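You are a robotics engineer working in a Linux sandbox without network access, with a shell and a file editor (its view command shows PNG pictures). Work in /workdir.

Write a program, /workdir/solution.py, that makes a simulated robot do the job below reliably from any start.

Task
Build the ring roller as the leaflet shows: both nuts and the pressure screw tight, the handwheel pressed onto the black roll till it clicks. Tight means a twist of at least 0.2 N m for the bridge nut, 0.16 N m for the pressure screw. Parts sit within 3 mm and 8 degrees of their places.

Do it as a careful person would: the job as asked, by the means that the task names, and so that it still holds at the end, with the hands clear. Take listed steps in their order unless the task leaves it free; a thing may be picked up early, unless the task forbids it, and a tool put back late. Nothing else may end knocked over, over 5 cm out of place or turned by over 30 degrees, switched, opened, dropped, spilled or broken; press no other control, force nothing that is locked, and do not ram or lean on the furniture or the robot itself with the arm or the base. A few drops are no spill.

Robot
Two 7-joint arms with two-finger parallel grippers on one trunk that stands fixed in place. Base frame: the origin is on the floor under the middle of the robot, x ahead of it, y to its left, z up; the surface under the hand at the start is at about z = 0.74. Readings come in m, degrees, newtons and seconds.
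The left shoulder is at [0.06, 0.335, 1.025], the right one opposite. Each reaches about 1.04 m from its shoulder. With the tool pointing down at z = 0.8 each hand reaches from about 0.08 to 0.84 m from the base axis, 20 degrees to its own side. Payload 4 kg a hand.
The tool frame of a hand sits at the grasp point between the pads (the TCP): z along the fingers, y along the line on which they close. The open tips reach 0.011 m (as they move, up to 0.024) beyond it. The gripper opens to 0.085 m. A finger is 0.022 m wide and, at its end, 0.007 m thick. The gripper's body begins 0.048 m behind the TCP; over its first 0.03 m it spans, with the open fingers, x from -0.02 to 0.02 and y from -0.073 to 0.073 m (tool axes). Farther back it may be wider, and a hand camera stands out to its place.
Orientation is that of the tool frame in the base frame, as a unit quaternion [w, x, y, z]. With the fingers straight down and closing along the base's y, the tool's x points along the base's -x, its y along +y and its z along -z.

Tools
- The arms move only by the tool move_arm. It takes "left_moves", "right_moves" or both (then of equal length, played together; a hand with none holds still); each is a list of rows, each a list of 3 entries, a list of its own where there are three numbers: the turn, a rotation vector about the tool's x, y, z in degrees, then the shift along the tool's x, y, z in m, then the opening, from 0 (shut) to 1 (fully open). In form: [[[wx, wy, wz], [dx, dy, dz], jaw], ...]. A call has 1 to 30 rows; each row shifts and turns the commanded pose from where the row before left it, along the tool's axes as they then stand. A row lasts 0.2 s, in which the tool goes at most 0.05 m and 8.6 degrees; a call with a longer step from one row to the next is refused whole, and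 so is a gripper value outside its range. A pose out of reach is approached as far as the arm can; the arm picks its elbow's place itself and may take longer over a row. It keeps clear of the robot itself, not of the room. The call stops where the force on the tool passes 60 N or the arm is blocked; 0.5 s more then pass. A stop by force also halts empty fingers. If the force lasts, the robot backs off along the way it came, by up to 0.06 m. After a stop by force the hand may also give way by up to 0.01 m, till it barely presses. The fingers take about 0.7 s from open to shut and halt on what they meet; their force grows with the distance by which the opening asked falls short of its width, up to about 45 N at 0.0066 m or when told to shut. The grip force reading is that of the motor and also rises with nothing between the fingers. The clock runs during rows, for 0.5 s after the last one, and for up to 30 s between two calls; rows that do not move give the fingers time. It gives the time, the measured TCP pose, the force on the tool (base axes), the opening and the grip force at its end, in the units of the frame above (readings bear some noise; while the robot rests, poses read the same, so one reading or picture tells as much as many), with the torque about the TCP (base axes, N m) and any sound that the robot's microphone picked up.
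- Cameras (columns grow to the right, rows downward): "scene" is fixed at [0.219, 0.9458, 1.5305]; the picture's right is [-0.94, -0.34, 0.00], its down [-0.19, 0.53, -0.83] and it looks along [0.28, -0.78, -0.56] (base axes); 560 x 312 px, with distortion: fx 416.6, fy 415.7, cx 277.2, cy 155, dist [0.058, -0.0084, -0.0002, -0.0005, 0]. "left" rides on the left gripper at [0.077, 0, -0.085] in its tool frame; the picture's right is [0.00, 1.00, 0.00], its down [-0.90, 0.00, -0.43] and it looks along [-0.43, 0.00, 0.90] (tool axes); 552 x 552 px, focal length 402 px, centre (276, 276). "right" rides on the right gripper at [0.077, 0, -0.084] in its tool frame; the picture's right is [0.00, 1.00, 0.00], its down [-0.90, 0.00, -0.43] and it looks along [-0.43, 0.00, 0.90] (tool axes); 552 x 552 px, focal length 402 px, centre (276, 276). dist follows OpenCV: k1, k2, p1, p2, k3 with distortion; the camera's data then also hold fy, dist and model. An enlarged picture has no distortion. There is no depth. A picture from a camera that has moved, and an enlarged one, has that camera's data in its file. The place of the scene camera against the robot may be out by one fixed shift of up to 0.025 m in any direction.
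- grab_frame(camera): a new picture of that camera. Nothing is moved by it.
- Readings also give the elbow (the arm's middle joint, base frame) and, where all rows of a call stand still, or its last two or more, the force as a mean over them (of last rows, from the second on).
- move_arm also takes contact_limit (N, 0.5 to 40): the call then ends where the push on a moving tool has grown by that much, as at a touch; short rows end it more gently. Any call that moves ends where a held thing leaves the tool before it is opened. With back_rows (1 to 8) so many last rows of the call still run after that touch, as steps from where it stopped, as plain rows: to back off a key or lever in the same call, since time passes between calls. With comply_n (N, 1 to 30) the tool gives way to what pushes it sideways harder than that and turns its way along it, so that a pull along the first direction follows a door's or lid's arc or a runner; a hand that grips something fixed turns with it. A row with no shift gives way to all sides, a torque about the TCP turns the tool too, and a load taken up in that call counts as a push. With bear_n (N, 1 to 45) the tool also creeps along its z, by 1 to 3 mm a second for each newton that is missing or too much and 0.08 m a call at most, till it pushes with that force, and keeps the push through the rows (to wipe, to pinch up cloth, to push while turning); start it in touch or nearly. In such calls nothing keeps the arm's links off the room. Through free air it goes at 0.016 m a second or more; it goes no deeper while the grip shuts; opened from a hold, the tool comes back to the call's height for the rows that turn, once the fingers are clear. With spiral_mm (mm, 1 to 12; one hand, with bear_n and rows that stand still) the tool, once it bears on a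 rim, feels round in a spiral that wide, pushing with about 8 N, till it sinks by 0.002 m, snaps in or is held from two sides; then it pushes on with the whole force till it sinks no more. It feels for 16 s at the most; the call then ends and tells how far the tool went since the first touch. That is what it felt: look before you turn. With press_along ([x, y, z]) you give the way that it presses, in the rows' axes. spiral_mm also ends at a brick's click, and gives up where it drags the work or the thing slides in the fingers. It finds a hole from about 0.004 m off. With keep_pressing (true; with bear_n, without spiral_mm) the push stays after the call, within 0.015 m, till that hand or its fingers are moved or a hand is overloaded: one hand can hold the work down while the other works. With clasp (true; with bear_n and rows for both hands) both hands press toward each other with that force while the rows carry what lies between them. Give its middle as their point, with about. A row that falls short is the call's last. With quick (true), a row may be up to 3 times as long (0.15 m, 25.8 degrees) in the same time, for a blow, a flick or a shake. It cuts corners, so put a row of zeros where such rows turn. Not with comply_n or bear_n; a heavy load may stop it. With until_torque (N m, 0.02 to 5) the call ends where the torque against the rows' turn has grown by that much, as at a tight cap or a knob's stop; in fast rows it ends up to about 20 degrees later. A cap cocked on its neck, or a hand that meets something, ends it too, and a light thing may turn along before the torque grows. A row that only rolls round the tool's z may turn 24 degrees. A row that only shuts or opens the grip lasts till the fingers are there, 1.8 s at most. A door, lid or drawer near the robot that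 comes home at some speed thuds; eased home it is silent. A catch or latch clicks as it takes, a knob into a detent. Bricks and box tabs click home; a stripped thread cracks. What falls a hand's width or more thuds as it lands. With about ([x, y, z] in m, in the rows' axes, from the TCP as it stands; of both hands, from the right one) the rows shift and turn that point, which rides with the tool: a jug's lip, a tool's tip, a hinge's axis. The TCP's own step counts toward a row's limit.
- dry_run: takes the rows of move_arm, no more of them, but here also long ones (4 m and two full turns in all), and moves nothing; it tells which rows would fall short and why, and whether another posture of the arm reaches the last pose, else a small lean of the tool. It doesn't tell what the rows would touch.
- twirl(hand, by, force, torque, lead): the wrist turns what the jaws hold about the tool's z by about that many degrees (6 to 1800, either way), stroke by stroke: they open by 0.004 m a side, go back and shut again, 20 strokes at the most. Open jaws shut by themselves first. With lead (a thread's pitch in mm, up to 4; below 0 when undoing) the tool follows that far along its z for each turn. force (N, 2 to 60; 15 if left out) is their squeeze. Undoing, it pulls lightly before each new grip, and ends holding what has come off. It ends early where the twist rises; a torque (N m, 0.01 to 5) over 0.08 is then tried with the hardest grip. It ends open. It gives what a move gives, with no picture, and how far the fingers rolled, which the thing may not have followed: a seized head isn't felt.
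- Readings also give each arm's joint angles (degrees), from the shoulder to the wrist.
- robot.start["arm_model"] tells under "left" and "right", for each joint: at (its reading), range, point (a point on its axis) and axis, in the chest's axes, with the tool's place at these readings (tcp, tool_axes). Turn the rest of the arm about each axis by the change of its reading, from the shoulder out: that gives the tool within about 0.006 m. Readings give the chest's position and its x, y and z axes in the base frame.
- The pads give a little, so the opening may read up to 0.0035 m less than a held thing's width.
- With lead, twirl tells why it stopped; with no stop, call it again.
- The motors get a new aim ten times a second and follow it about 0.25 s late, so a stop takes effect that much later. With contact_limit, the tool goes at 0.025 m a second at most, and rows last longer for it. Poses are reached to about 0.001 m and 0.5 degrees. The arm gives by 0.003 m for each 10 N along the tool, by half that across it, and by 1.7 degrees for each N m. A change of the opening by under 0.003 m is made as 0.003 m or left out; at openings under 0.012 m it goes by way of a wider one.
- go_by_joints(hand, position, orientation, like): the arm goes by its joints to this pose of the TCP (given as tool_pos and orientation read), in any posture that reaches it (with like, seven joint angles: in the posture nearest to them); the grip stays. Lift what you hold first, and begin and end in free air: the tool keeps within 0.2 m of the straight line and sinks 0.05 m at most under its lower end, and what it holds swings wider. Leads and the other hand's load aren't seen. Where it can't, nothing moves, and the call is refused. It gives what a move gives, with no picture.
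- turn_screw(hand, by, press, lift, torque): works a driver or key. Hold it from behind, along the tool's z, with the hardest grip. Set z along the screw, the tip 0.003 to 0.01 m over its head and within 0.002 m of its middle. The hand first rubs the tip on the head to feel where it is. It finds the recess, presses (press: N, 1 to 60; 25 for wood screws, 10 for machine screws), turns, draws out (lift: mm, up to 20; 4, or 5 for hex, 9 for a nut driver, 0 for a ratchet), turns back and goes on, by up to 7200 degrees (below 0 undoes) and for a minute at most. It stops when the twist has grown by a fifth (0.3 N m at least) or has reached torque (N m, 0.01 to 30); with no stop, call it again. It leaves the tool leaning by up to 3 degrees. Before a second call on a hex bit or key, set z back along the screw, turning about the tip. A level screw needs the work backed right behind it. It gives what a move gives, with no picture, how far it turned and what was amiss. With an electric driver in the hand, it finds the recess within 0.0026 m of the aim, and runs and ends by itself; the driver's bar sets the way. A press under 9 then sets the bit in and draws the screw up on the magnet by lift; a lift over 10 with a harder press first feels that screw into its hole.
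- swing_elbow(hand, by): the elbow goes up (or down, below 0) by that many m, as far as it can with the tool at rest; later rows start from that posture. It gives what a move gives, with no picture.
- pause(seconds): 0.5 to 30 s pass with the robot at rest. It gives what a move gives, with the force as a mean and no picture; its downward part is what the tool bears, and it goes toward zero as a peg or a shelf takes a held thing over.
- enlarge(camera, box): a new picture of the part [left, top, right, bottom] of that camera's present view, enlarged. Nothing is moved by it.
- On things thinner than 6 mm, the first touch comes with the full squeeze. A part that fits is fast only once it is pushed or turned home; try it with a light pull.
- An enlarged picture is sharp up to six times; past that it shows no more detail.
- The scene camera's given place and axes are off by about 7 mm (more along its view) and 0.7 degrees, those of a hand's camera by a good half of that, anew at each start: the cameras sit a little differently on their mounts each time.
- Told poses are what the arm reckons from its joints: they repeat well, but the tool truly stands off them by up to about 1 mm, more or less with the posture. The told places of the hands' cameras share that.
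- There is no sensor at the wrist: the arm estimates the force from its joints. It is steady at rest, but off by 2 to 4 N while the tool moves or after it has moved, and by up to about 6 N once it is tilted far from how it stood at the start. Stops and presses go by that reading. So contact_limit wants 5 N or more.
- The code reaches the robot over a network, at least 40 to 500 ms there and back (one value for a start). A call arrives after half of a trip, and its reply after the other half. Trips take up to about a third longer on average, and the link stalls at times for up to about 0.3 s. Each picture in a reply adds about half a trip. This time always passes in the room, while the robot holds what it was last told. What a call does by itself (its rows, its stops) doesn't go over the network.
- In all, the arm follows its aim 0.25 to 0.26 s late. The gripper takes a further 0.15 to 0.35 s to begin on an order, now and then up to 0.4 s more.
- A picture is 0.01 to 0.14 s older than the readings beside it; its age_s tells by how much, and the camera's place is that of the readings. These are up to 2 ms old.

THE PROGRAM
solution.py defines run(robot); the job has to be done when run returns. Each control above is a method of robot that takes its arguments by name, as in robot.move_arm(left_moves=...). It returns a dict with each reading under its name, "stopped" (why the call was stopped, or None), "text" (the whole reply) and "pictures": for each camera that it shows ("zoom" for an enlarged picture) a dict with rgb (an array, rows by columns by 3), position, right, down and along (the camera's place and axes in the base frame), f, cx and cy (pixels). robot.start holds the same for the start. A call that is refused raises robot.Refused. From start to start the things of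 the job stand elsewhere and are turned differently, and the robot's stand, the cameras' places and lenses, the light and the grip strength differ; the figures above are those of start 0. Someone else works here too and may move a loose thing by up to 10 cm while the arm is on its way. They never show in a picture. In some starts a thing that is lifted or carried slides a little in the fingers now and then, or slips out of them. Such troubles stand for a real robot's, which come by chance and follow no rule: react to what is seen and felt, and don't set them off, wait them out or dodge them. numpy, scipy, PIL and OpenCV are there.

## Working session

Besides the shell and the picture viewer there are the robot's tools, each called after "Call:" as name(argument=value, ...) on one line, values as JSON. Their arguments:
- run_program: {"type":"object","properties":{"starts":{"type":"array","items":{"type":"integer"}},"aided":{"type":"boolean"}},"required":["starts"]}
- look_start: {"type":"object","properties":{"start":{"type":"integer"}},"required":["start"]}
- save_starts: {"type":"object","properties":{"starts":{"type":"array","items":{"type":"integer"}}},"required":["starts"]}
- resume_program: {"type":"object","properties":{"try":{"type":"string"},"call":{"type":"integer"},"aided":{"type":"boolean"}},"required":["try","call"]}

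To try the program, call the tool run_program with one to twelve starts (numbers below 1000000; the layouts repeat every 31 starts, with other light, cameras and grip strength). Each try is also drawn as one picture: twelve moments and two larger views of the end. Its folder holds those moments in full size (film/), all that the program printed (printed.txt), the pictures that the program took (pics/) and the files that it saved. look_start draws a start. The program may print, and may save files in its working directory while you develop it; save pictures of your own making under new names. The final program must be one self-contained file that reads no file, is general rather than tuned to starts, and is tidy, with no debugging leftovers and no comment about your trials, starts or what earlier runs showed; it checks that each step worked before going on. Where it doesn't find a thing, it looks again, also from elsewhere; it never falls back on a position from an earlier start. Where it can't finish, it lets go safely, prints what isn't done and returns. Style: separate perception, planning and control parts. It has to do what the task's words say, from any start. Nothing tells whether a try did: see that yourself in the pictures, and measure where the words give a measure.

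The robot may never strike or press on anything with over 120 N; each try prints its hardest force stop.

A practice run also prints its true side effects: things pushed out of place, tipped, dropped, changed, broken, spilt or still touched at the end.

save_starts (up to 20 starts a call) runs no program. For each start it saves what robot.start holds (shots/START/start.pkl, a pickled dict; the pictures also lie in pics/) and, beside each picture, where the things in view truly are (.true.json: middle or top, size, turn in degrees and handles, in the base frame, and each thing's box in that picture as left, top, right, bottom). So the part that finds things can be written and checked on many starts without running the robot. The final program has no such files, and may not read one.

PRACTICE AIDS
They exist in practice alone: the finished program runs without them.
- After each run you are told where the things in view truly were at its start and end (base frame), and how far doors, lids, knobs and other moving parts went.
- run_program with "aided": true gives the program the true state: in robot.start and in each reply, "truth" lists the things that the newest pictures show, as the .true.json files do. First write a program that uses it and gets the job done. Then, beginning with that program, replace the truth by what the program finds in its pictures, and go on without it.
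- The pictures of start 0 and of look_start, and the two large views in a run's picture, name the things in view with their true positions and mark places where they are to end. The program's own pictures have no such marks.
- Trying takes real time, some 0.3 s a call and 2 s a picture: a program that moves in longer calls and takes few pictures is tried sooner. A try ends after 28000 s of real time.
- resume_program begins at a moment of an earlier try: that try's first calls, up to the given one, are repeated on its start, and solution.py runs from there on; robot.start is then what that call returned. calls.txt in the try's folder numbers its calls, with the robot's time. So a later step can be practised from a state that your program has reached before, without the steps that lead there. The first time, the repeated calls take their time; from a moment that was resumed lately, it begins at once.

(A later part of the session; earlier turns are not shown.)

View /workdir/dev/m.png

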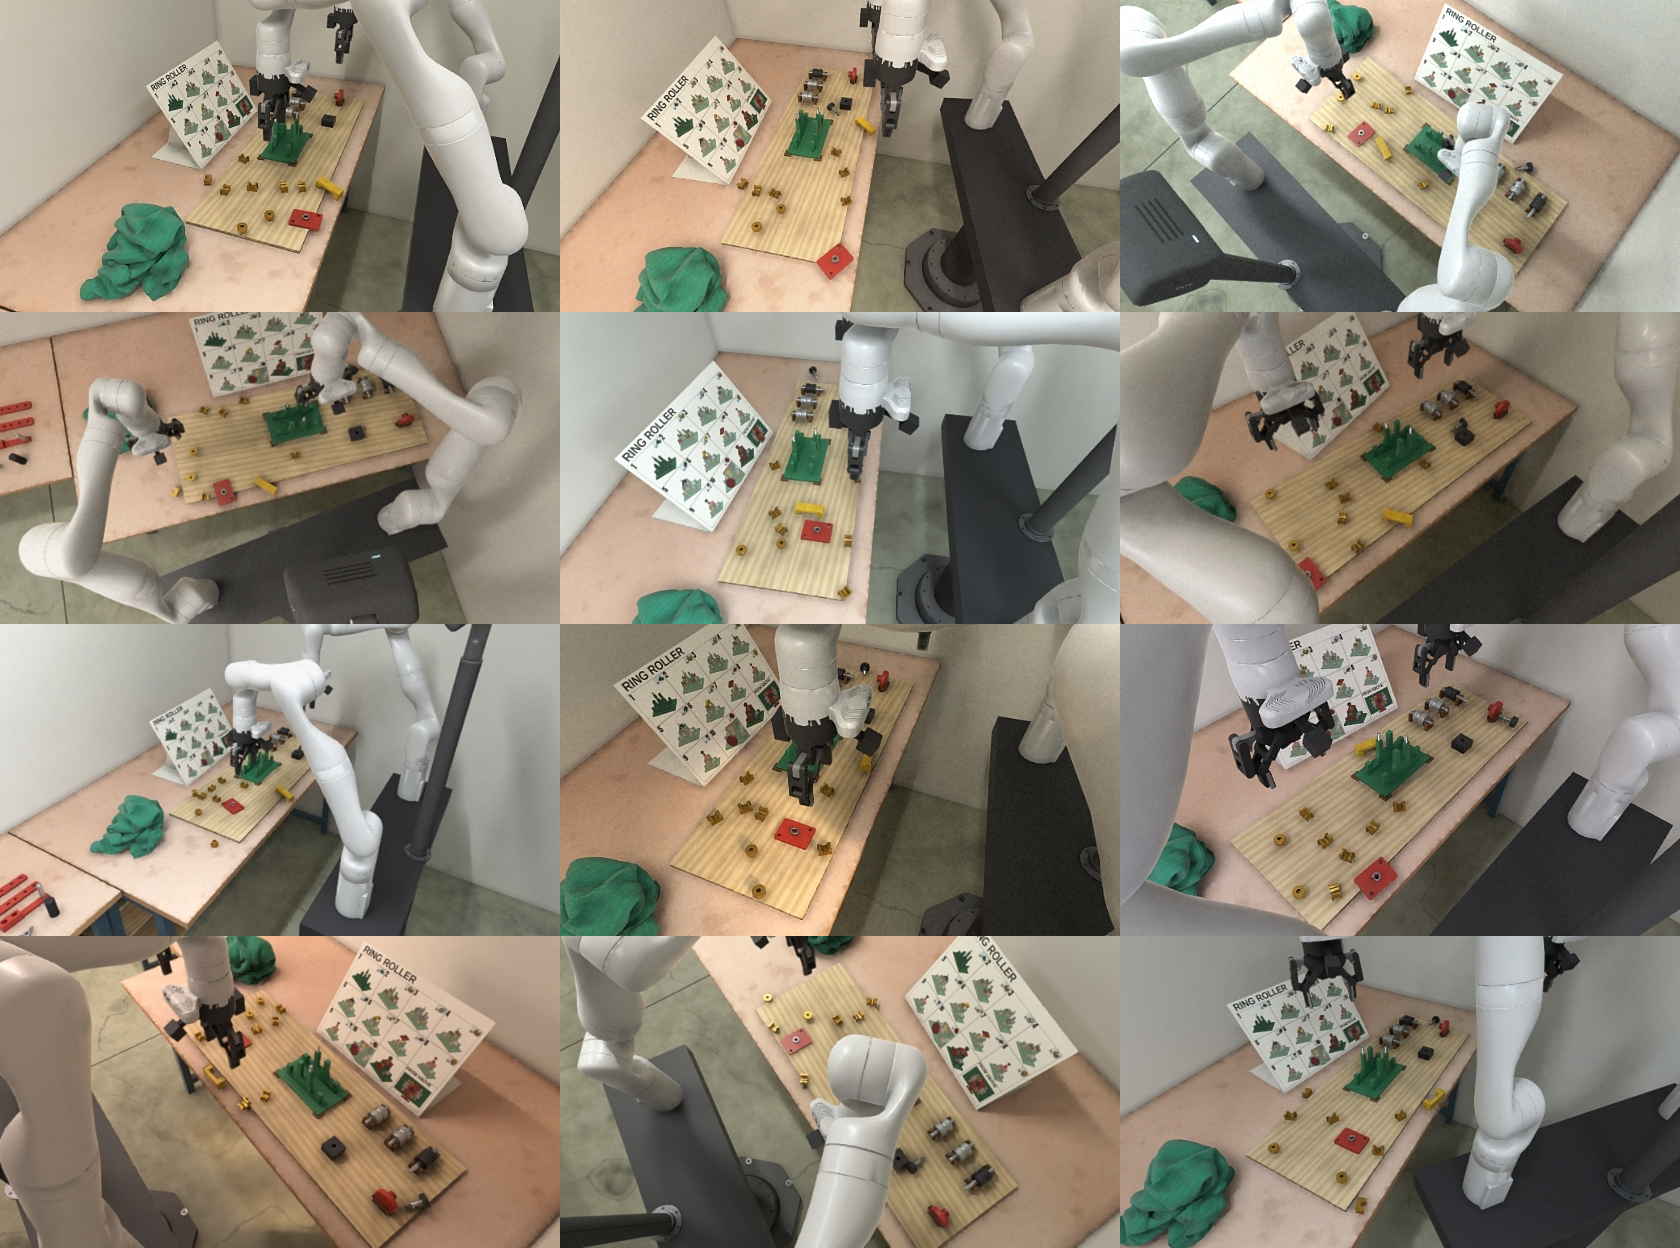

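```bash
cd /workdir; cat > dev/lay2.py <<'E'
import json,pickle,numpy as np
rows={}
for s in range(31):
    th={}
    for c in ['scene','left','right']:
        for t in json.load(open(f'shots/{s}/pics/000_{c}.true.json'))['things']:
            th[(t['name'],tuple(t['centre']))]=t
    st=[t for t in th.values() if t['name'] in('screw stand','handwheel','roller frame')]
    off={'screw stand':(0.194,-0.096),'handwheel':(0.370,-0.090),'roller frame':(0,0)}
    t=sorted(st,key=lambda t:t['name']!='roller frame')[0]
    a=np.radians(t['yaw']);R=np.array([[np.cos(a),-np.sin(a)],[np.sin(a),np.cos(a)]])
    o=np.array(t['centre'][:2])-R@np.array(off[t['name']])
    rows.setdefault('frame',[]).append(f"{s}: {o.round(3)} yaw {t['yaw']} n={len(th)}")
    for k,t2 in sorted(th.items()):
        l=R.T@(np.array(t2['centre'][:2])-o)
        if t2['name'] in('bearing block','bridge nut') and t2['tilt']==0 and t2['foot_top_z'][0]==0.75: continue
        if t2['name'] in ('idler roll','drive roll','handwheel','screw stand','roller frame'):
            rows.setdefault(t2['name'],[]).append(f"({l[0]:.3f},{l[1]:.3f},{t2['yaw']-t['yaw']:.0f})"); continue
        rows.setdefault(t2['name'],[]).append(f"{s}: {t2['centre']} loc {l.round(3)} yaw {t2['yaw']} tilt {t2['tilt']} {t2['foot_top_z']}")
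for k,v in rows.items():
    print('==',k)
    print((' ' if k in ('idler roll','drive roll','handwheel','screw stand','roller frame') else '\n').join(v))
E
python3 dev/lay2.py
```

```text
== frame
0: [ 0.6   -0.157] yaw -90.0 n=16
1: [ 0.681 -0.186] yaw -97.0 n=16
2: [ 0.566 -0.061] yaw -84.0 n=16
3: [ 0.489 -0.153] yaw -97.0 n=16
4: [ 0.631 -0.14 ] yaw -89.0 n=16
5: [ 0.532 -0.082] yaw -85.0 n=16
6: [ 0.684 -0.158] yaw -90.0 n=16
7: [ 0.66  -0.144] yaw -95.0 n=16
8: [ 0.528 -0.123] yaw -88.0 n=16
9: [ 0.681 -0.184] yaw -89.0 n=16
10: [0.633 0.066] yaw -83.0 n=16
11: [0.541 0.438] yaw -51.0 n=16
12: [0.616 0.009] yaw -88.0 n=16
13: [ 0.602 -0.089] yaw -90.0 n=16
14: [0.596 0.357] yaw -49.0 n=16
15: [ 0.649 -0.092] yaw -94.0 n=16
16: [ 0.665 -0.086] yaw -86.0 n=16
17: [ 0.681 -0.012] yaw -88.0 n=16
18: [ 0.705 -0.039] yaw -89.0 n=16
19: [0.464 0.   ] yaw -95.0 n=16
20: [ 0.502 -0.507] yaw -137.0 n=16
21: [ 0.605 -0.099] yaw -96.0 n=16
22: [ 0.604 -0.078] yaw -90.0 n=16
23: [ 0.464 -0.535] yaw -133.0 n=16
24: [ 0.717 -0.15 ] yaw -96.0 n=16
25: [ 0.569 -0.449] yaw -130.0 n=16
26: [0.669 0.06 ] yaw -86.0 n=16
27: [ 0.496 -0.134] yaw -96.0 n=16
28: [ 0.447 -0.613] yaw -139.0 n=16
29: [ 0.637 -0.07 ] yaw -87.0 n=16
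30: [ 0.632 -0.133] yaw -91.0 n=16
== bearing block
0: [0.764, 0.094, 0.749] loc [-0.251  0.164] yaw 109.0 tilt 90 [0.74, 0.759]
1: [0.86, 0.035, 0.749] loc [-0.241  0.15 ] yaw 73.0 tilt 90 [0.74, 0.759]
3: [0.407, 0.316, 0.749] loc [-0.456 -0.139] yaw -40.0 tilt 90 [0.74, 0.759]
9: [0.486, -0.129, 0.756] loc [-0.058 -0.194] yaw 1.0 tilt 31 [0.74, 0.773]
11: [0.122, 0.616, 0.749] loc [-0.402 -0.214] yaw 146.0 tilt 90 [0.74, 0.759]
11: [0.551, 0.668, 0.749] loc [-0.172  0.153] yaw -38.0 tilt 90 [0.74, 0.759]
12: [0.391, 0.334, 0.749] loc [-0.333 -0.214] yaw 75.0 tilt 90 [0.74, 0.759]
16: [0.469, -0.036, 0.758] loc [-0.064 -0.192] yaw 153.0 tilt 30 [0.74, 0.775]
17: [0.466, 0.155, 0.749] loc [-0.174 -0.209] yaw -112.0 tilt 90 [0.74, 0.759]
18: [0.852, 0.214, 0.754] loc [-0.251  0.152] yaw 49.0 tilt 34 [0.74, 0.767]
20: [0.499, -0.219, 0.75] loc [-0.195 -0.213] yaw 128.0 tilt 0 [0.74, 0.76]
21: [0.773, 0.177, 0.756] loc [-0.292  0.138] yaw -8.0 tilt 27 [0.74, 0.771]
22: [0.397, 0.16, 0.75] loc [-0.238 -0.207] yaw -74.0 tilt 0 [0.74, 0.76]
24: [0.537, 0.162, 0.749] loc [-0.292 -0.212] yaw 60.0 tilt 90 [0.74, 0.759]
26: [0.805, 0.314, 0.754] loc [-0.244  0.153] yaw -134.0 tilt 34 [0.74, 0.767]
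27: [0.287, -0.083, 0.749] loc [-0.029 -0.213] yaw -125.0 tilt 90 [0.74, 0.759]
27: [0.315, 0.195, 0.749] loc [-0.309 -0.215] yaw -56.0 tilt 90 [0.74, 0.759]
28: [0.576, -0.229, 0.749] loc [-0.349 -0.205] yaw 61.0 tilt 90 [0.74, 0.759]
30: [0.434, 0.004, 0.755] loc [-0.134 -0.2  ] yaw -4.0 tilt 22 [0.74, 0.77]
30: [0.781, 0.151, 0.757] loc [-0.287  0.144] yaw -149.0 tilt 30 [0.74, 0.775]
== bridge plate
0: [0.434, 0.167, 0.758] loc [-0.324 -0.166] yaw 93.0 tilt 0 [0.75, 0.766]
1: [0.545, 0.252, 0.758] loc [-0.418 -0.189] yaw -45.0 tilt 0 [0.75, 0.766]
2: [0.431, 0.175, 0.758] loc [-0.248 -0.109] yaw -90.0 tilt 0 [0.75, 0.766]
3: [0.347, 0.162, 0.758] loc [-0.295 -0.179] yaw -93.0 tilt 0 [0.75, 0.766]
4: [0.542, 0.121, 0.758] loc [-0.263 -0.084] yaw -89.0 tilt 0 [0.75, 0.766]
5: [0.343, 0.323, 0.758] loc [-0.42  -0.153] yaw -82.0 tilt 0 [0.75, 0.766]
6: [0.627, 0.12, 0.758] loc [-0.278 -0.057] yaw 70.0 tilt 0 [0.75, 0.766]
7: [0.599, 0.125, 0.758] loc [-0.263 -0.084] yaw -95.0 tilt 0 [0.75, 0.766]
8: [0.324, 0.139, 0.756] loc [-0.269 -0.195] yaw 177.0 tilt 15 [0.74, 0.772]
9: [0.592, 0.077, 0.758] loc [-0.263 -0.084] yaw -89.0 tilt 0 [0.75, 0.766]
10: [0.468, 0.314, 0.758] loc [-0.266 -0.134] yaw 96.0 tilt 0 [0.75, 0.766]
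11: [0.309, 0.586, 0.758] loc [-0.261 -0.087] yaw -51.0 tilt 0 [0.75, 0.766]
12: [0.515, 0.269, 0.758] loc [-0.263 -0.092] yaw -88.0 tilt 0 [0.75, 0.766]
13: [0.409, 0.261, 0.756] loc [-0.35  -0.193] yaw 165.0 tilt 12 [0.74, 0.772]
14: [0.299, 0.486, 0.758] loc [-0.292 -0.14 ] yaw 102.0 tilt 0 [0.75, 0.766]
15: [0.487, 0.17, 0.758] loc [-0.25  -0.179] yaw 170.0 tilt 0 [0.75, 0.766]
16: [0.462, 0.157, 0.758] loc [-0.257 -0.186] yaw 92.0 tilt 14 [0.74, 0.776]
17: [0.586, 0.248, 0.758] loc [-0.263 -0.086] yaw -88.0 tilt 0 [0.75, 0.766]
18: [0.561, 0.212, 0.758] loc [-0.254 -0.139] yaw 79.0 tilt 0 [0.75, 0.766]
19: [0.329, 0.282, 0.758] loc [-0.269 -0.159] yaw 118.0 tilt 0 [0.75, 0.766]
20: [0.625, -0.253, 0.758] loc [-0.264 -0.102] yaw 146.0 tilt 0 [0.75, 0.766]
21: [0.541, 0.172, 0.758] loc [-0.263 -0.092] yaw -96.0 tilt 0 [0.75, 0.766]
22: [0.577, 0.149, 0.758] loc [-0.227 -0.027] yaw 118.0 tilt 0 [0.75, 0.766]
23: [0.513, -0.235, 0.758] loc [-0.253 -0.169] yaw 162.0 tilt 0 [0.75, 0.766]
24: [0.641, 0.081, 0.758] loc [-0.222 -0.1  ] yaw -93.0 tilt 0 [0.75, 0.766]
25: [0.671, -0.036, 0.758] loc [-0.382 -0.187] yaw 120.0 tilt 0 [0.75, 0.766]
26: [0.455, 0.441, 0.757] loc [-0.395 -0.187] yaw 121.0 tilt 11 [0.74, 0.775]
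27: [0.407, 0.103, 0.758] loc [-0.227 -0.114] yaw -96.0 tilt 0 [0.75, 0.766]
28: [0.565, -0.361, 0.758] loc [-0.254 -0.113] yaw 161.0 tilt 0 [0.75, 0.766]
29: [0.55, 0.21, 0.758] loc [-0.284 -0.072] yaw 53.0 tilt 0 [0.75, 0.766]
30: [0.491, 0.137, 0.758] loc [-0.267 -0.146] yaw 116.0 tilt 0 [0.75, 0.766]
== drive roll
(0.355,0.050,0) (0.354,0.049,0) (0.355,0.049,0) (0.355,0.054,0) (0.355,0.049,0) (0.357,0.049,0) (0.354,0.049,0) (0.355,0.049,0) (0.355,0.055,0) (0.356,0.051,0) (0.355,0.049,0) (0.355,0.054,0) (0.353,0.049,0) (0.356,0.049,0) (0.356,0.054,0) (0.353,0.048,0) (0.356,0.050,0) (0.355,0.049,0) (0.355,0.048,0) (0.355,0.052,0) (0.353,0.049,0) (0.353,0.048,0) (0.353,0.049,0) (0.356,0.050,0) (0.355,0.049,0) (0.354,0.049,0) (0.356,0.049,0) (0.353,0.049,0) (0.356,0.050,0) (0.353,0.049,0) (0.355,0.048,0)
== handwheel
(0.370,-0.090,0) (0.370,-0.090,0) (0.370,-0.090,0) (0.371,-0.085,0) (0.370,-0.090,0) (0.371,-0.090,0) (0.370,-0.090,0) (0.370,-0.090,0) (0.371,-0.084,0) (0.371,-0.088,0) (0.370,-0.090,0) (0.372,-0.085,0) (0.370,-0.090,0) (0.370,-0.090,0) (0.372,-0.085,0) (0.370,-0.090,0) (0.371,-0.089,0) (0.370,-0.090,0) (0.370,-0.090,0) (0.371,-0.086,0) (0.370,-0.090,0) (0.370,-0.090,0) (0.370,-0.090,0) (0.371,-0.089,0) (0.370,-0.090,0) (0.370,-0.090,0) (0.370,-0.090,0) (0.370,-0.090,0) (0.371,-0.090,0) (0.370,-0.090,0)
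== idler roll
(0.275,0.059,0) (0.195,0.059,0) (0.274,0.057,0) (0.194,0.057,0) (0.196,0.059,0) (0.275,0.059,0) (0.275,0.062,0) (0.195,0.061,0) (0.196,0.059,0) (0.275,0.059,0) (0.196,0.059,0) (0.276,0.059,0) (0.274,0.057,0) (0.194,0.057,0) (0.275,0.058,0) (0.194,0.058,0) (0.195,0.062,0) (0.275,0.062,0) (0.196,0.060,0) (0.275,0.060,0) (0.195,0.058,0) (0.275,0.059,0) (0.195,0.061,0) (0.275,0.062,0) (0.193,0.056,0) (0.273,0.056,0) (0.276,0.058,0) (0.196,0.059,0) (0.196,0.062,0) (0.276,0.063,0) (0.274,0.057,0) (0.193,0.056,0) (0.196,0.059,0) (0.276,0.059,0) (0.195,0.058,0) (0.275,0.058,0) (0.195,0.058,0) (0.275,0.058,0) (0.275,0.061,0) (0.194,0.060,0) (0.274,0.057,0) (0.194,0.057,0) (0.273,0.057,0) (0.194,0.056,0) (0.193,0.056,0) (0.273,0.057,0) (0.275,0.060,0) (0.196,0.060,0) (0.275,0.058,0) (0.196,0.059,0) (0.274,0.058,0) (0.194,0.057,0) (0.196,0.060,0) (0.275,0.059,0) (0.274,0.057,0) (0.194,0.056,0) (0.276,0.058,0) (0.196,0.059,0) (0.193,0.056,0) (0.274,0.057,0) (0.276,0.058,0) (0.196,0.058,0)
== pressure yoke
0: [0.406, 0.027, 0.76] loc [-0.184 -0.194] yaw -112.0 tilt 9 [0.74, 0.78]
1: [0.481, -0.249, 0.76] loc [ 0.087 -0.191] yaw -130.0 tilt 9 [0.74, 0.78]
2: [0.444, 0.08, 0.764] loc [-0.153 -0.106] yaw -16.0 tilt 0 [0.75, 0.778]
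3: [0.317, 0.025, 0.76] loc [-0.156 -0.192] yaw 130.0 tilt 9 [0.74, 0.78]
4: [0.575, 0.062, 0.764] loc [-0.203 -0.052] yaw -90.0 tilt 0 [0.75, 0.778]
5: [0.344, 0.058, 0.76] loc [-0.156 -0.175] yaw 134.0 tilt 9 [0.74, 0.78]
6: [0.488, -0.046, 0.76] loc [-0.112 -0.196] yaw -106.0 tilt 9 [0.74, 0.78]
7: [0.496, -0.152, 0.764] loc [ 0.022 -0.163] yaw -176.0 tilt 0 [0.75, 0.778]
8: [0.629, -0.124, 0.764] loc [0.005 0.101] yaw 163.0 tilt 0 [0.75, 0.778]
9: [0.469, 0.005, 0.755] loc [-0.193 -0.209] yaw 16.0 tilt 90 [0.74, 0.77]
10: [0.457, -0.038, 0.76] loc [ 0.082 -0.188] yaw -67.0 tilt 9 [0.74, 0.78]
11: [0.37, 0.304, 0.755] loc [-0.003 -0.217] yaw -150.0 tilt 90 [0.74, 0.77]
12: [0.433, -0.103, 0.764] loc [ 0.105 -0.187] yaw 14.0 tilt 0 [0.75, 0.778]
13: [0.624, 0.065, 0.764] loc [-0.154  0.022] yaw 170.0 tilt 0 [0.75, 0.778]
14: [0.673, 0.446, 0.764] loc [-0.017  0.117] yaw -125.0 tilt 0 [0.75, 0.778]
15: [0.511, -0.14, 0.764] loc [ 0.057 -0.134] yaw 25.0 tilt 0 [0.75, 0.778]
16: [0.761, 0.124, 0.764] loc [-0.203  0.11 ] yaw -177.0 tilt 0 [0.75, 0.778]
17: [0.491, 0.046, 0.76] loc [-0.065 -0.188] yaw 58.0 tilt 9 [0.74, 0.78]
18: [0.507, 0.099, 0.76] loc [-0.142 -0.195] yaw -110.0 tilt 9 [0.74, 0.78]
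19: [0.312, 0.087, 0.764] loc [-0.073 -0.159] yaw -81.0 tilt 0 [0.75, 0.778]
20: [0.476, -0.303, 0.764] loc [-0.12  -0.167] yaw -11.0 tilt 0 [0.75, 0.778]
21: [0.704, -0.178, 0.764] loc [0.068 0.106] yaw 125.0 tilt 0 [0.75, 0.778]
22: [0.411, -0.112, 0.76] loc [ 0.034 -0.193] yaw -27.0 tilt 9 [0.74, 0.78]
23: [0.387, -0.4, 0.764] loc [-0.046 -0.148] yaw -172.0 tilt 0 [0.75, 0.778]
24: [0.59, -0.109, 0.764] loc [-0.028 -0.131] yaw -41.0 tilt 0 [0.75, 0.778]
25: [0.65, -0.537, 0.764] loc [0.015 0.119] yaw 133.0 tilt 0 [0.75, 0.778]
26: [0.464, 0.247, 0.76] loc [-0.2   -0.191] yaw 58.0 tilt 9 [0.74, 0.78]
27: [0.325, -0.23, 0.764] loc [ 0.113 -0.16 ] yaw 114.0 tilt 0 [0.75, 0.778]
28: [0.256, -0.556, 0.764] loc [ 0.107 -0.168] yaw 75.0 tilt 0 [0.75, 0.778]
29: [0.482, 0.042, 0.764] loc [-0.12  -0.148] yaw -74.0 tilt 0 [0.75, 0.778]
30: [0.518, -0.174, 0.764] loc [ 0.043 -0.113] yaw 150.0 tilt 0 [0.75, 0.778]
== roller frame
(0.000,0.000,0) (0.000,0.000,0) (0.000,0.000,0) (0.000,0.000,0) (0.000,0.000,0) (0.000,0.000,0) (0.000,0.000,0) (0.000,0.000,0) (0.000,0.000,0) (0.000,0.000,0) (0.000,0.000,0) (0.000,0.000,0)
== screw stand
(0.194,-0.096,0) (0.195,-0.097,0) (0.194,-0.096,0) (0.194,-0.096,0) (0.194,-0.098,0) (0.194,-0.096,0) (0.194,-0.097,0) (0.194,-0.099,0) (0.194,-0.096,0) (0.194,-0.099,0) (0.195,-0.096,0) (0.194,-0.097,0) (0.194,-0.097,0) (0.194,-0.098,0) (0.194,-0.098,0) (0.194,-0.099,1) (0.195,-0.096,0) (0.193,-0.097,0) (0.194,-0.096,0) (0.194,-0.098,0) (0.193,-0.098,0) (0.194,-0.097,0)
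== pressure screw
1: [0.602, -0.325, 0.762] loc [ 0.148 -0.062] yaw 139.0 tilt 75 [0.738, 0.786]
2: [0.728, -0.298, 0.758] loc [0.253 0.136] yaw -77.0 tilt 92 [0.74, 0.776]
3: [0.613, -0.418, 0.757] loc [0.248 0.155] yaw 4.0 tilt 62 [0.729, 0.786]
4: [0.71, -0.628, 0.752] loc [0.489 0.071] yaw 16.0 tilt 75 [0.721, 0.783]
5: [0.501, -0.298, 0.762] loc [ 0.212 -0.05 ] yaw 11.0 tilt 75 [0.731, 0.793]
6: [0.577, -0.405, 0.762] loc [ 0.247 -0.107] yaw -170.0 tilt 75 [0.738, 0.786]
7: [0.612, -0.569, 0.758] loc [ 0.427 -0.011] yaw -168.0 tilt 92 [0.735, 0.781]
8: [0.406, -0.501, 0.766] loc [ 0.374 -0.135] yaw 0.0 tilt 86 [0.747, 0.785]
9: [0.646, -0.599, 0.762] loc [ 0.414 -0.042] yaw 160.0 tilt 75 [0.738, 0.786]
10: [0.604, -0.171, 0.762] loc [ 0.232 -0.058] yaw 16.0 tilt 75 [0.737, 0.787]
11: [0.791, 0.098, 0.758] loc [ 0.422 -0.02 ] yaw -61.0 tilt 92 [0.74, 0.776]
12: [0.54, -0.289, 0.762] loc [ 0.295 -0.086] yaw -24.0 tilt 75 [0.738, 0.786]
13: [0.452, -0.492, 0.762] loc [ 0.403 -0.15 ] yaw -64.0 tilt 75 [0.738, 0.786]
14: [0.944, 0.295, 0.752] loc [0.275 0.222] yaw -151.0 tilt 75 [0.726, 0.778]
15: [0.808, -0.428, 0.752] loc [0.324 0.182] yaw 136.0 tilt 75 [0.724, 0.78]
17: [0.673, -0.458, 0.756] loc [ 0.445 -0.024] yaw 23.0 tilt 87 [0.734, 0.778]
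18: [0.569, -0.358, 0.762] loc [ 0.316 -0.141] yaw 2.0 tilt 75 [0.738, 0.786]
19: [0.54, -0.13, 0.762] loc [0.123 0.087] yaw 93.0 tilt 75 [0.737, 0.787]
20: [0.131, -0.764, 0.757] loc [ 0.446 -0.065] yaw -98.0 tilt 62 [0.729, 0.786]
21: [0.431, -0.247, 0.762] loc [ 0.165 -0.158] yaw -10.0 tilt 75 [0.738, 0.786]
22: [0.522, -0.227, 0.762] loc [ 0.149 -0.082] yaw 96.0 tilt 75 [0.731, 0.793]
23: [0.169, -0.857, 0.758] loc [0.437 0.004] yaw -78.0 tilt 92 [0.737, 0.779]
24: [0.59, -0.571, 0.758] loc [ 0.432 -0.083] yaw -24.0 tilt 92 [0.74, 0.776]
25: [0.222, -0.594, 0.762] loc [ 0.334 -0.173] yaw -8.0 tilt 75 [0.735, 0.789]
26: [0.547, -0.337, 0.762] loc [ 0.388 -0.149] yaw 171.0 tilt 75 [0.738, 0.786]
27: [0.451, -0.555, 0.761] loc [ 0.423 -0.001] yaw -110.0 tilt 70 [0.731, 0.79]
28: [0.001, -0.749, 0.757] loc [ 0.426 -0.19 ] yaw 146.0 tilt 62 [0.729, 0.786]
29: [0.493, -0.421, 0.762] loc [ 0.343 -0.162] yaw -95.0 tilt 75 [0.737, 0.787]
30: [0.612, -0.418, 0.762] loc [ 0.285 -0.015] yaw -10.0 tilt 75 [0.737, 0.787]
== bridge nut
6: [0.563, 0.324, 0.751] loc [-0.482 -0.121] yaw 143.0 tilt 180 [0.74, 0.762]
10: [0.452, 0.488, 0.751] loc [-0.441 -0.128] yaw 150.0 tilt 0 [0.74, 0.762]
17: [0.84, 0.329, 0.751] loc [-0.335  0.171] yaw -50.0 tilt 0 [0.74, 0.762]
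23: [0.686, -0.136, 0.751] loc [-0.443 -0.11 ] yaw -133.0 tilt 0 [0.74, 0.762]
25: [0.82, -0.083, 0.751] loc [-0.442 -0.043] yaw -119.0 tilt 0 [0.74, 0.762]
30: [0.604, 0.31, 0.751] loc [-0.442 -0.036] yaw -168.0 tilt 0 [0.74, 0.762]
```

```bash
cd /workdir; cat > dev/base0.py <<'E'
import numpy as np, math, pickle, os, sys, json
from scipy.spatial.transform import Rotation as Rot
from PIL import Image
np.set_printoptions(precision=4, suppress=True, linewidth=200)
def q2R(q): return Rot.from_quat([q[1],q[2],q[3],q[0]]).as_matrix()
def R2q(R):
    q=Rot.from_matrix(R).as_quat(); return [float(q[3]),float(q[0]),float(q[1]),float(q[2])]
def rz(d): return Rot.from_euler('z',d,degrees=True).as_matrix()
def ry(d): return Rot.from_euler('y',d,degrees=True).as_matrix()
def rx(d): return Rot.from_euler('x',d,degrees=True).as_matrix()
DOWN=np.diag([-1.,1,-1])
class Bot:
    def __init__(s,robot):
        s.r=robot; s.last=robot.start; s.jaw={'left':1.,'right':1.}; s.n=0
    def pose(s,h): return np.array(s.last[h+'_tool_pos']), q2R(s.last[h+'_orientation'])
    def call(s,name,**k):
        r=getattr(s.r,name)(**k)
        if 'left_tool_pos' in r: s.last=r
        return r
    def rows(s,p0,R0,p,R,jaw,step=0.04,ang=8):
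        rv=Rot.from_matrix(R0.T@R).as_rotvec()
        n=max(1,int(np.ceil(np.linalg.norm(p-p0)/step)),int(np.ceil(np.degrees(np.linalg.norm(rv))/ang)))
        out=[];Rc=R0
        for i in range(n):
            out.append([list(map(float,np.degrees(rv/n))),list(map(float,Rc.T@(p-p0)/n)),jaw])
            Rc=Rc@Rot.from_rotvec(rv/n).as_matrix()
        return out
    def go(s,h,p,R=None,jaw=None,step=0.04,**k):
        p0,R0=s.pose(h); p=np.array(p,float)
        if R is None: R=R0
        if jaw is not None: s.jaw[h]=jaw
        rows=s.rows(p0,R0,p,R,s.jaw[h],step)
        for i in range(0,len(rows),30):
            r=s.call('move_arm',**{h+'_moves':rows[i:i+30]},**k)
            if r['stopped']: print('stopped',r['stopped']);break
        p1,R1=s.pose(h)
        print('go',h,p,'err',(p1-p)*1000,np.degrees(Rot.from_matrix(R@R1.T).as_rotvec()),'F',r[h+'_contact_force'],'t',r['t'],list(r.get('pictures',{})))
        return r
    def snap(s,cam,name,box=None):
        r=s.call('grab_frame',camera=cam) if box is None else s.call('enlarge',camera=cam,box=box)
        pic=list(r['pictures'].values())[0]
        Image.fromarray(pic['rgb']).save(name+'.png')
        pickle.dump((pic,{k:v for k,v in s.last.items() if k!='pictures'},r.get('truth')),open(name+'.pkl','wb'))
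        return pic
E
cat dev/base0.py > solution.py; cat >> solution.py <<'E'
def run(robot):
    b=Bot(robot)
    print(os.getcwd(), [a for a in dir(robot) if not a.startswith('_')])
    r=b.go('right',[0.60,-0.17,1.08],ry(-35)@DOWN)
    print(r['text'])
    b.snap('right','leaf')
    r=b.call('grab_frame',camera='right'); print(r['text'], r.keys())
    r=b.call('enlarge',camera='right',box=[100,100,300,300]); print(r['text'], r.keys(), {k:v for k,v in r['pictures']['zoom'].items() if k!='rgb'}, r['pictures']['zoom']['rgb'].shape)
E
```

```text
(no output)
```

Call:
run_program(starts=[0], aided=true)

```text
start 0: the program ran to its end; ended at 4 s after 4 calls; force stops 0; side effects: none; picture: runs/003_start0/film.png
truly, at the start (base frame, m): bearing block middle [0.701, -0.031, 0.76], turned 165.0 degrees; bearing block middle [0.482, 0.045, 0.76], turned 115.0 degrees; bearing block middle [0.764, 0.094, 0.749], turned 109.0 degrees; bearing block middle [0.618, 0.092, 0.76], turned 11.0 degrees; bearing block middle [0.687, 0.132, 0.76], turned -90.0 degrees; bearing block middle [0.531, 0.065, 0.76], turned 121.0 degrees; idler roll middle [0.659, -0.352, 0.774], turned -90.0 degrees; idler roll middle [0.659, -0.432, 0.774], turned -90.0 degrees; drive roll middle [0.65, -0.512, 0.774], turned -90.0 degrees; pressure yoke middle [0.406, 0.027, 0.76], turned -112.0 degrees; bridge plate middle [0.434, 0.167, 0.758], turned 93.0 degrees; bridge nut middle [0.575, 0.262, 0.761], turned 17.0 degrees; bridge nut middle [0.526, 0.195, 0.761], turned -27.0 degrees; handwheel middle [0.51, -0.527, 0.779], turned -90.0 degrees; screw stand middle [0.504, -0.351, 0.763], turned -90.0 degrees; roller frame middle [0.6, -0.157, 0.813], turned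 -90.0 degrees
truly, at the end (base frame, m): bearing block middle [0.701, -0.031, 0.76], turned 165.0 degrees; bearing block middle [0.482, 0.045, 0.76], turned 115.0 degrees; bearing block middle [0.764, 0.094, 0.749], turned 109.0 degrees; bearing block middle [0.618, 0.092, 0.76], turned 11.0 degrees; bearing block middle [0.687, 0.132, 0.76], turned -90.0 degrees; bearing block middle [0.531, 0.065, 0.76], turned 121.0 degrees; idler roll middle [0.659, -0.352, 0.774], turned -90.0 degrees; idler roll middle [0.659, -0.432, 0.774], turned -90.0 degrees; drive roll middle [0.65, -0.512, 0.774], turned -90.0 degrees; pressure yoke middle [0.406, 0.027, 0.76], turned -112.0 degrees; bridge plate middle [0.434, 0.167, 0.758], turned 93.0 degrees; bridge nut middle [0.575, 0.262, 0.761], turned 17.0 degrees; bridge nut middle [0.526, 0.195, 0.761], turned -27.0 degrees; handwheel middle [0.51, -0.527, 0.779], turned -90.0 degrees; roller frame middle [0.6, -0.157, 0.813], turned -90.0 degrees; roller kitting board middle [0.575, -0.157, 0.758], turned -90.0 degrees
/workdir/runs/003_start0 ['Refused', 'start']
go right [ 0.6  -0.17  1.08] err [-0.5  0.7  0.4] [-0.3966  0.0224  0.1152] F [-0.2, 1.6, 0.3] t 1.9 []
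t: 1.9
left_tool_pos: [0.5193, 0.161, 1.0192]
left_orientation: [0.001, 0.0, 1.0, 0.0]
left_contact_force: [0.0, -1.2, 0.4]
left_wrist_torque: [0.2, -0.03, -0.05]
left_width: 0.0852
left_grasp_force: 0.2
left_joint angles: [-3.5, 31.3, -40.4, 76.8, 20.1, 78.9, 143.5]
left_elbow: [0.2741, 0.3502, 1.3862]
right_tool_pos: [0.5995, -0.1693, 1.0804]
right_orientation: [0.301, 0.002, 0.954, 0.003]
right_contact_force: [-0.2, 1.6, 0.3]
right_wrist_torque: [-0.16, 0.11, -0.24]
right_width: 0.0852
right_grasp_force: 0.0
right_joint angles: [-23.8, 29.6, -73.1, 93.7, 60.8, 59.8, 114.9]
right_elbow: [0.242, -0.4211, 1.3938]
right joints allow a turn about the tool's z of: [320.0, -70.0]
chest position: [-0.0002, -0.0, 1.0248]
chest axes: [[1.0, 0.0001, 0.0], [-0.0001, 1.0, 0.0], [0.0, 0.0, 1.0]]
taken dict_keys(['stopped', 'text', 'taken', 'truth', 'pictures'])
2.76 times; it has an f, cx and cy of its own dict_keys(['stopped', 'text', '2.76 times; it has an f, cx and cy of its own', 'truth', 'pictures']) {'position': array([ 0.4876, -0.1703,  1.1049]), 'right': array([-0.0011,  1.    ,  0.0054]), 'down': array([ 0.4911, -0.0041,  0.8711]), 'along': array([ 0.8711,  0.0036, -0.4911]), 'f': 1110.7, 'cx': 485.8, 'cy': 485.8, 'age_s': 0.05} (552, 552, 3)
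```

View /workdir/runs/003_start0/leaf.png

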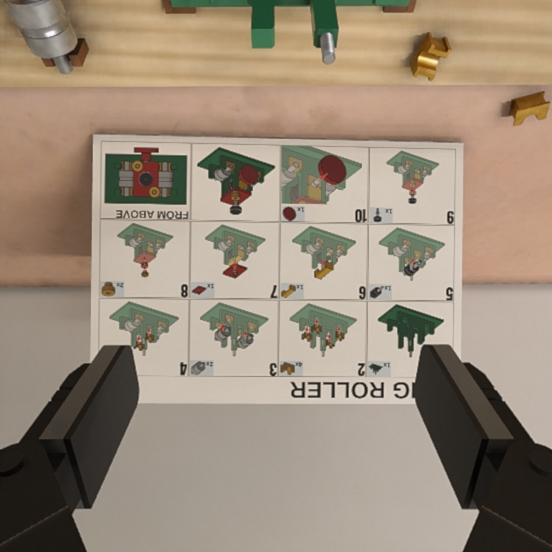

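```bash
cd /workdir; ls -R runs; cat runs/003_start0/calls.txt
```

```text
runs:
003_start0

runs/003_start0:
calls.txt
film
film.png
leaf.pkl
leaf.png
pics
printed.txt
solution.py

runs/003_start0/film:
00_0s.png
01_0s.png
02_0s.png
03_0s.png
04_0s.png
05_0s.png
06_4s.png
07_4s.png
08_4s.png
09_4s.png
10_4s.png
11_4s.png

runs/003_start0/pics:
000_left.json
000_left.png
000_right.json
000_right.png
000_scene.json
000_scene.png
002_right.json
002_right.png
003_right.json
003_right.png
004_zoom.json
004_zoom.png
1 1.9 s move_arm
2 2.2 s grab_frame
3 3.0 s grab_frame
4 3.5 s enlarge
```

```bash
cd /workdir; cat dev/base0.py > solution.py; cat >> solution.py <<'E'
def run(robot):
    b=Bot(robot)
    r=b.go('right',[0.60,-0.17,1.08],ry(-35)@DOWN)
    xs=[98,190,280,369,460]; ys=[142,222,300,378]
    for j in range(3):
        for i in range(4):
            b.snap('right',f'leaf_{j}{i}',[xs[i]-2,ys[j]-8,xs[i]+94,ys[j]+88])
E
```

```text
(no output)
```

Call:
run_program(starts=[0])

```text
start 0: the program ran to its end; ended at 11 s after 13 calls; force stops 0; side effects: none; picture: runs/004_start0/film.png
truly, at the start (base frame, m): bearing block middle [0.701, -0.031, 0.76], turned 165.0 degrees; bearing block middle [0.482, 0.045, 0.76], turned 115.0 degrees; bearing block middle [0.764, 0.094, 0.749], turned 109.0 degrees; bearing block middle [0.618, 0.092, 0.76], turned 11.0 degrees; bearing block middle [0.687, 0.132, 0.76], turned -90.0 degrees; bearing block middle [0.531, 0.065, 0.76], turned 121.0 degrees; idler roll middle [0.659, -0.352, 0.774], turned -90.0 degrees; idler roll middle [0.659, -0.432, 0.774], turned -90.0 degrees; drive roll middle [0.65, -0.512, 0.774], turned -90.0 degrees; pressure yoke middle [0.406, 0.027, 0.76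], turned -112.0 degrees; bridge plate middle [0.434, 0.167, 0.758], turned 93.0 degrees; bridge nut middle [0.575, 0.262, 0.761], turned 17.0 degrees; bridge nut middle [0.526, 0.195, 0.761], turned -27.0 degrees; handwheel middle [0.51, -0.527, 0.779], turned -90.0 degrees; screw stand middle [0.504, -0.351, 0.763], turned -90.0 degrees; roller frame middle [0.6, -0.157, 0.813], turned -90.0 degrees
truly, at the end (base frame, m): bearing block middle [0.701, -0.031, 0.76], turned 165.0 degrees; bearing block middle [0.482, 0.045, 0.76], turned 115.0 degrees; bearing block middle [0.764, 0.094, 0.749], turned 109.0 degrees; bearing block middle [0.618, 0.092, 0.76], turned 11.0 degrees; bearing block middle [0.687, 0.132, 0.76], turned -90.0 degrees; bearing block middle [0.531, 0.065, 0.76], turned 121.0 degrees; idler roll middle [0.659, -0.352, 0.774], turned -90.0 degrees; idler roll middle [0.659, -0.432, 0.774], turned -90.0 degrees; drive roll middle [0.65, -0.512, 0.774], turned -90.0 degrees; pressure yoke middle [0.406, 0.027, 0.76], turned -112.0 degrees; bridge plate middle [0.434, 0.167, 0.758], turned 93.0 degrees; bridge nut middle [0.575, 0.262, 0.761], turned 17.0 degrees; bridge nut middle [0.526, 0.195, 0.761], turned -27.0 degrees; handwheel middle [0.51, -0.527, 0.779], turned -90.0 degrees; roller frame middle [0.6, -0.157, 0.813], turned -90.0 degrees; roller kitting board middle [0.575, -0.157, 0.758], turned -90.0 degrees
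go right [ 0.6  -0.17  1.08] err [-0.3  0.8  0. ] [-0.1437 -0.0869  0.0748] F [-0.5, 1.6, -0.1] t 1.9 []
```

```bash
cd /workdir; cat > dev/mont.py <<'E'
import sys,numpy as np
from PIL import Image, ImageDraw
# usage: mont.py out cols [rot] [size=N] files...
a=sys.argv[1:]; out=a.pop(0); cols=int(a.pop(0)); rot=False; size=None
if a[0]=='rot': rot=True;a.pop(0)
if a[0].startswith('size='): size=int(a.pop(0)[5:])
ims=[Image.open(f).convert('RGB') for f in a]
if rot: ims=[i.rotate(180) for i in ims]
if size: ims=[i.resize((size,int(size*i.height/i.width)),Image.LANCZOS) for i in ims]
W=max(i.width for i in ims);H=max(i.height for i in ims)
o=Image.new('RGB',(W*cols,H*((len(ims)+cols-1)//cols)))
for k,i in enumerate(ims):
    o.paste(i,(k%cols*W,k//cols*H)); d=ImageDraw.Draw(o); t='/'.join(a[k].split('/')[-2:])[:-4]
    d.rectangle([k%cols*W,k//cols*H,k%cols*W+6*len(t)+4,k//cols*H+12],fill=(0,0,0)); d.text((k%cols*W+2,k//cols*H),t,fill=(255,255,0))
o.save(out)
E
R=runs/004_start0; python3 dev/mont.py dev/m1.png 3 rot $R/leaf_2{3,2,1,0}.png $R/leaf_1{3,2}.png;  python3 dev/mont.py dev/m2.png 3 rot $R/leaf_1{1,0}.png $R/leaf_0{3,2,1,0}.png
```

```text
(no output)
```

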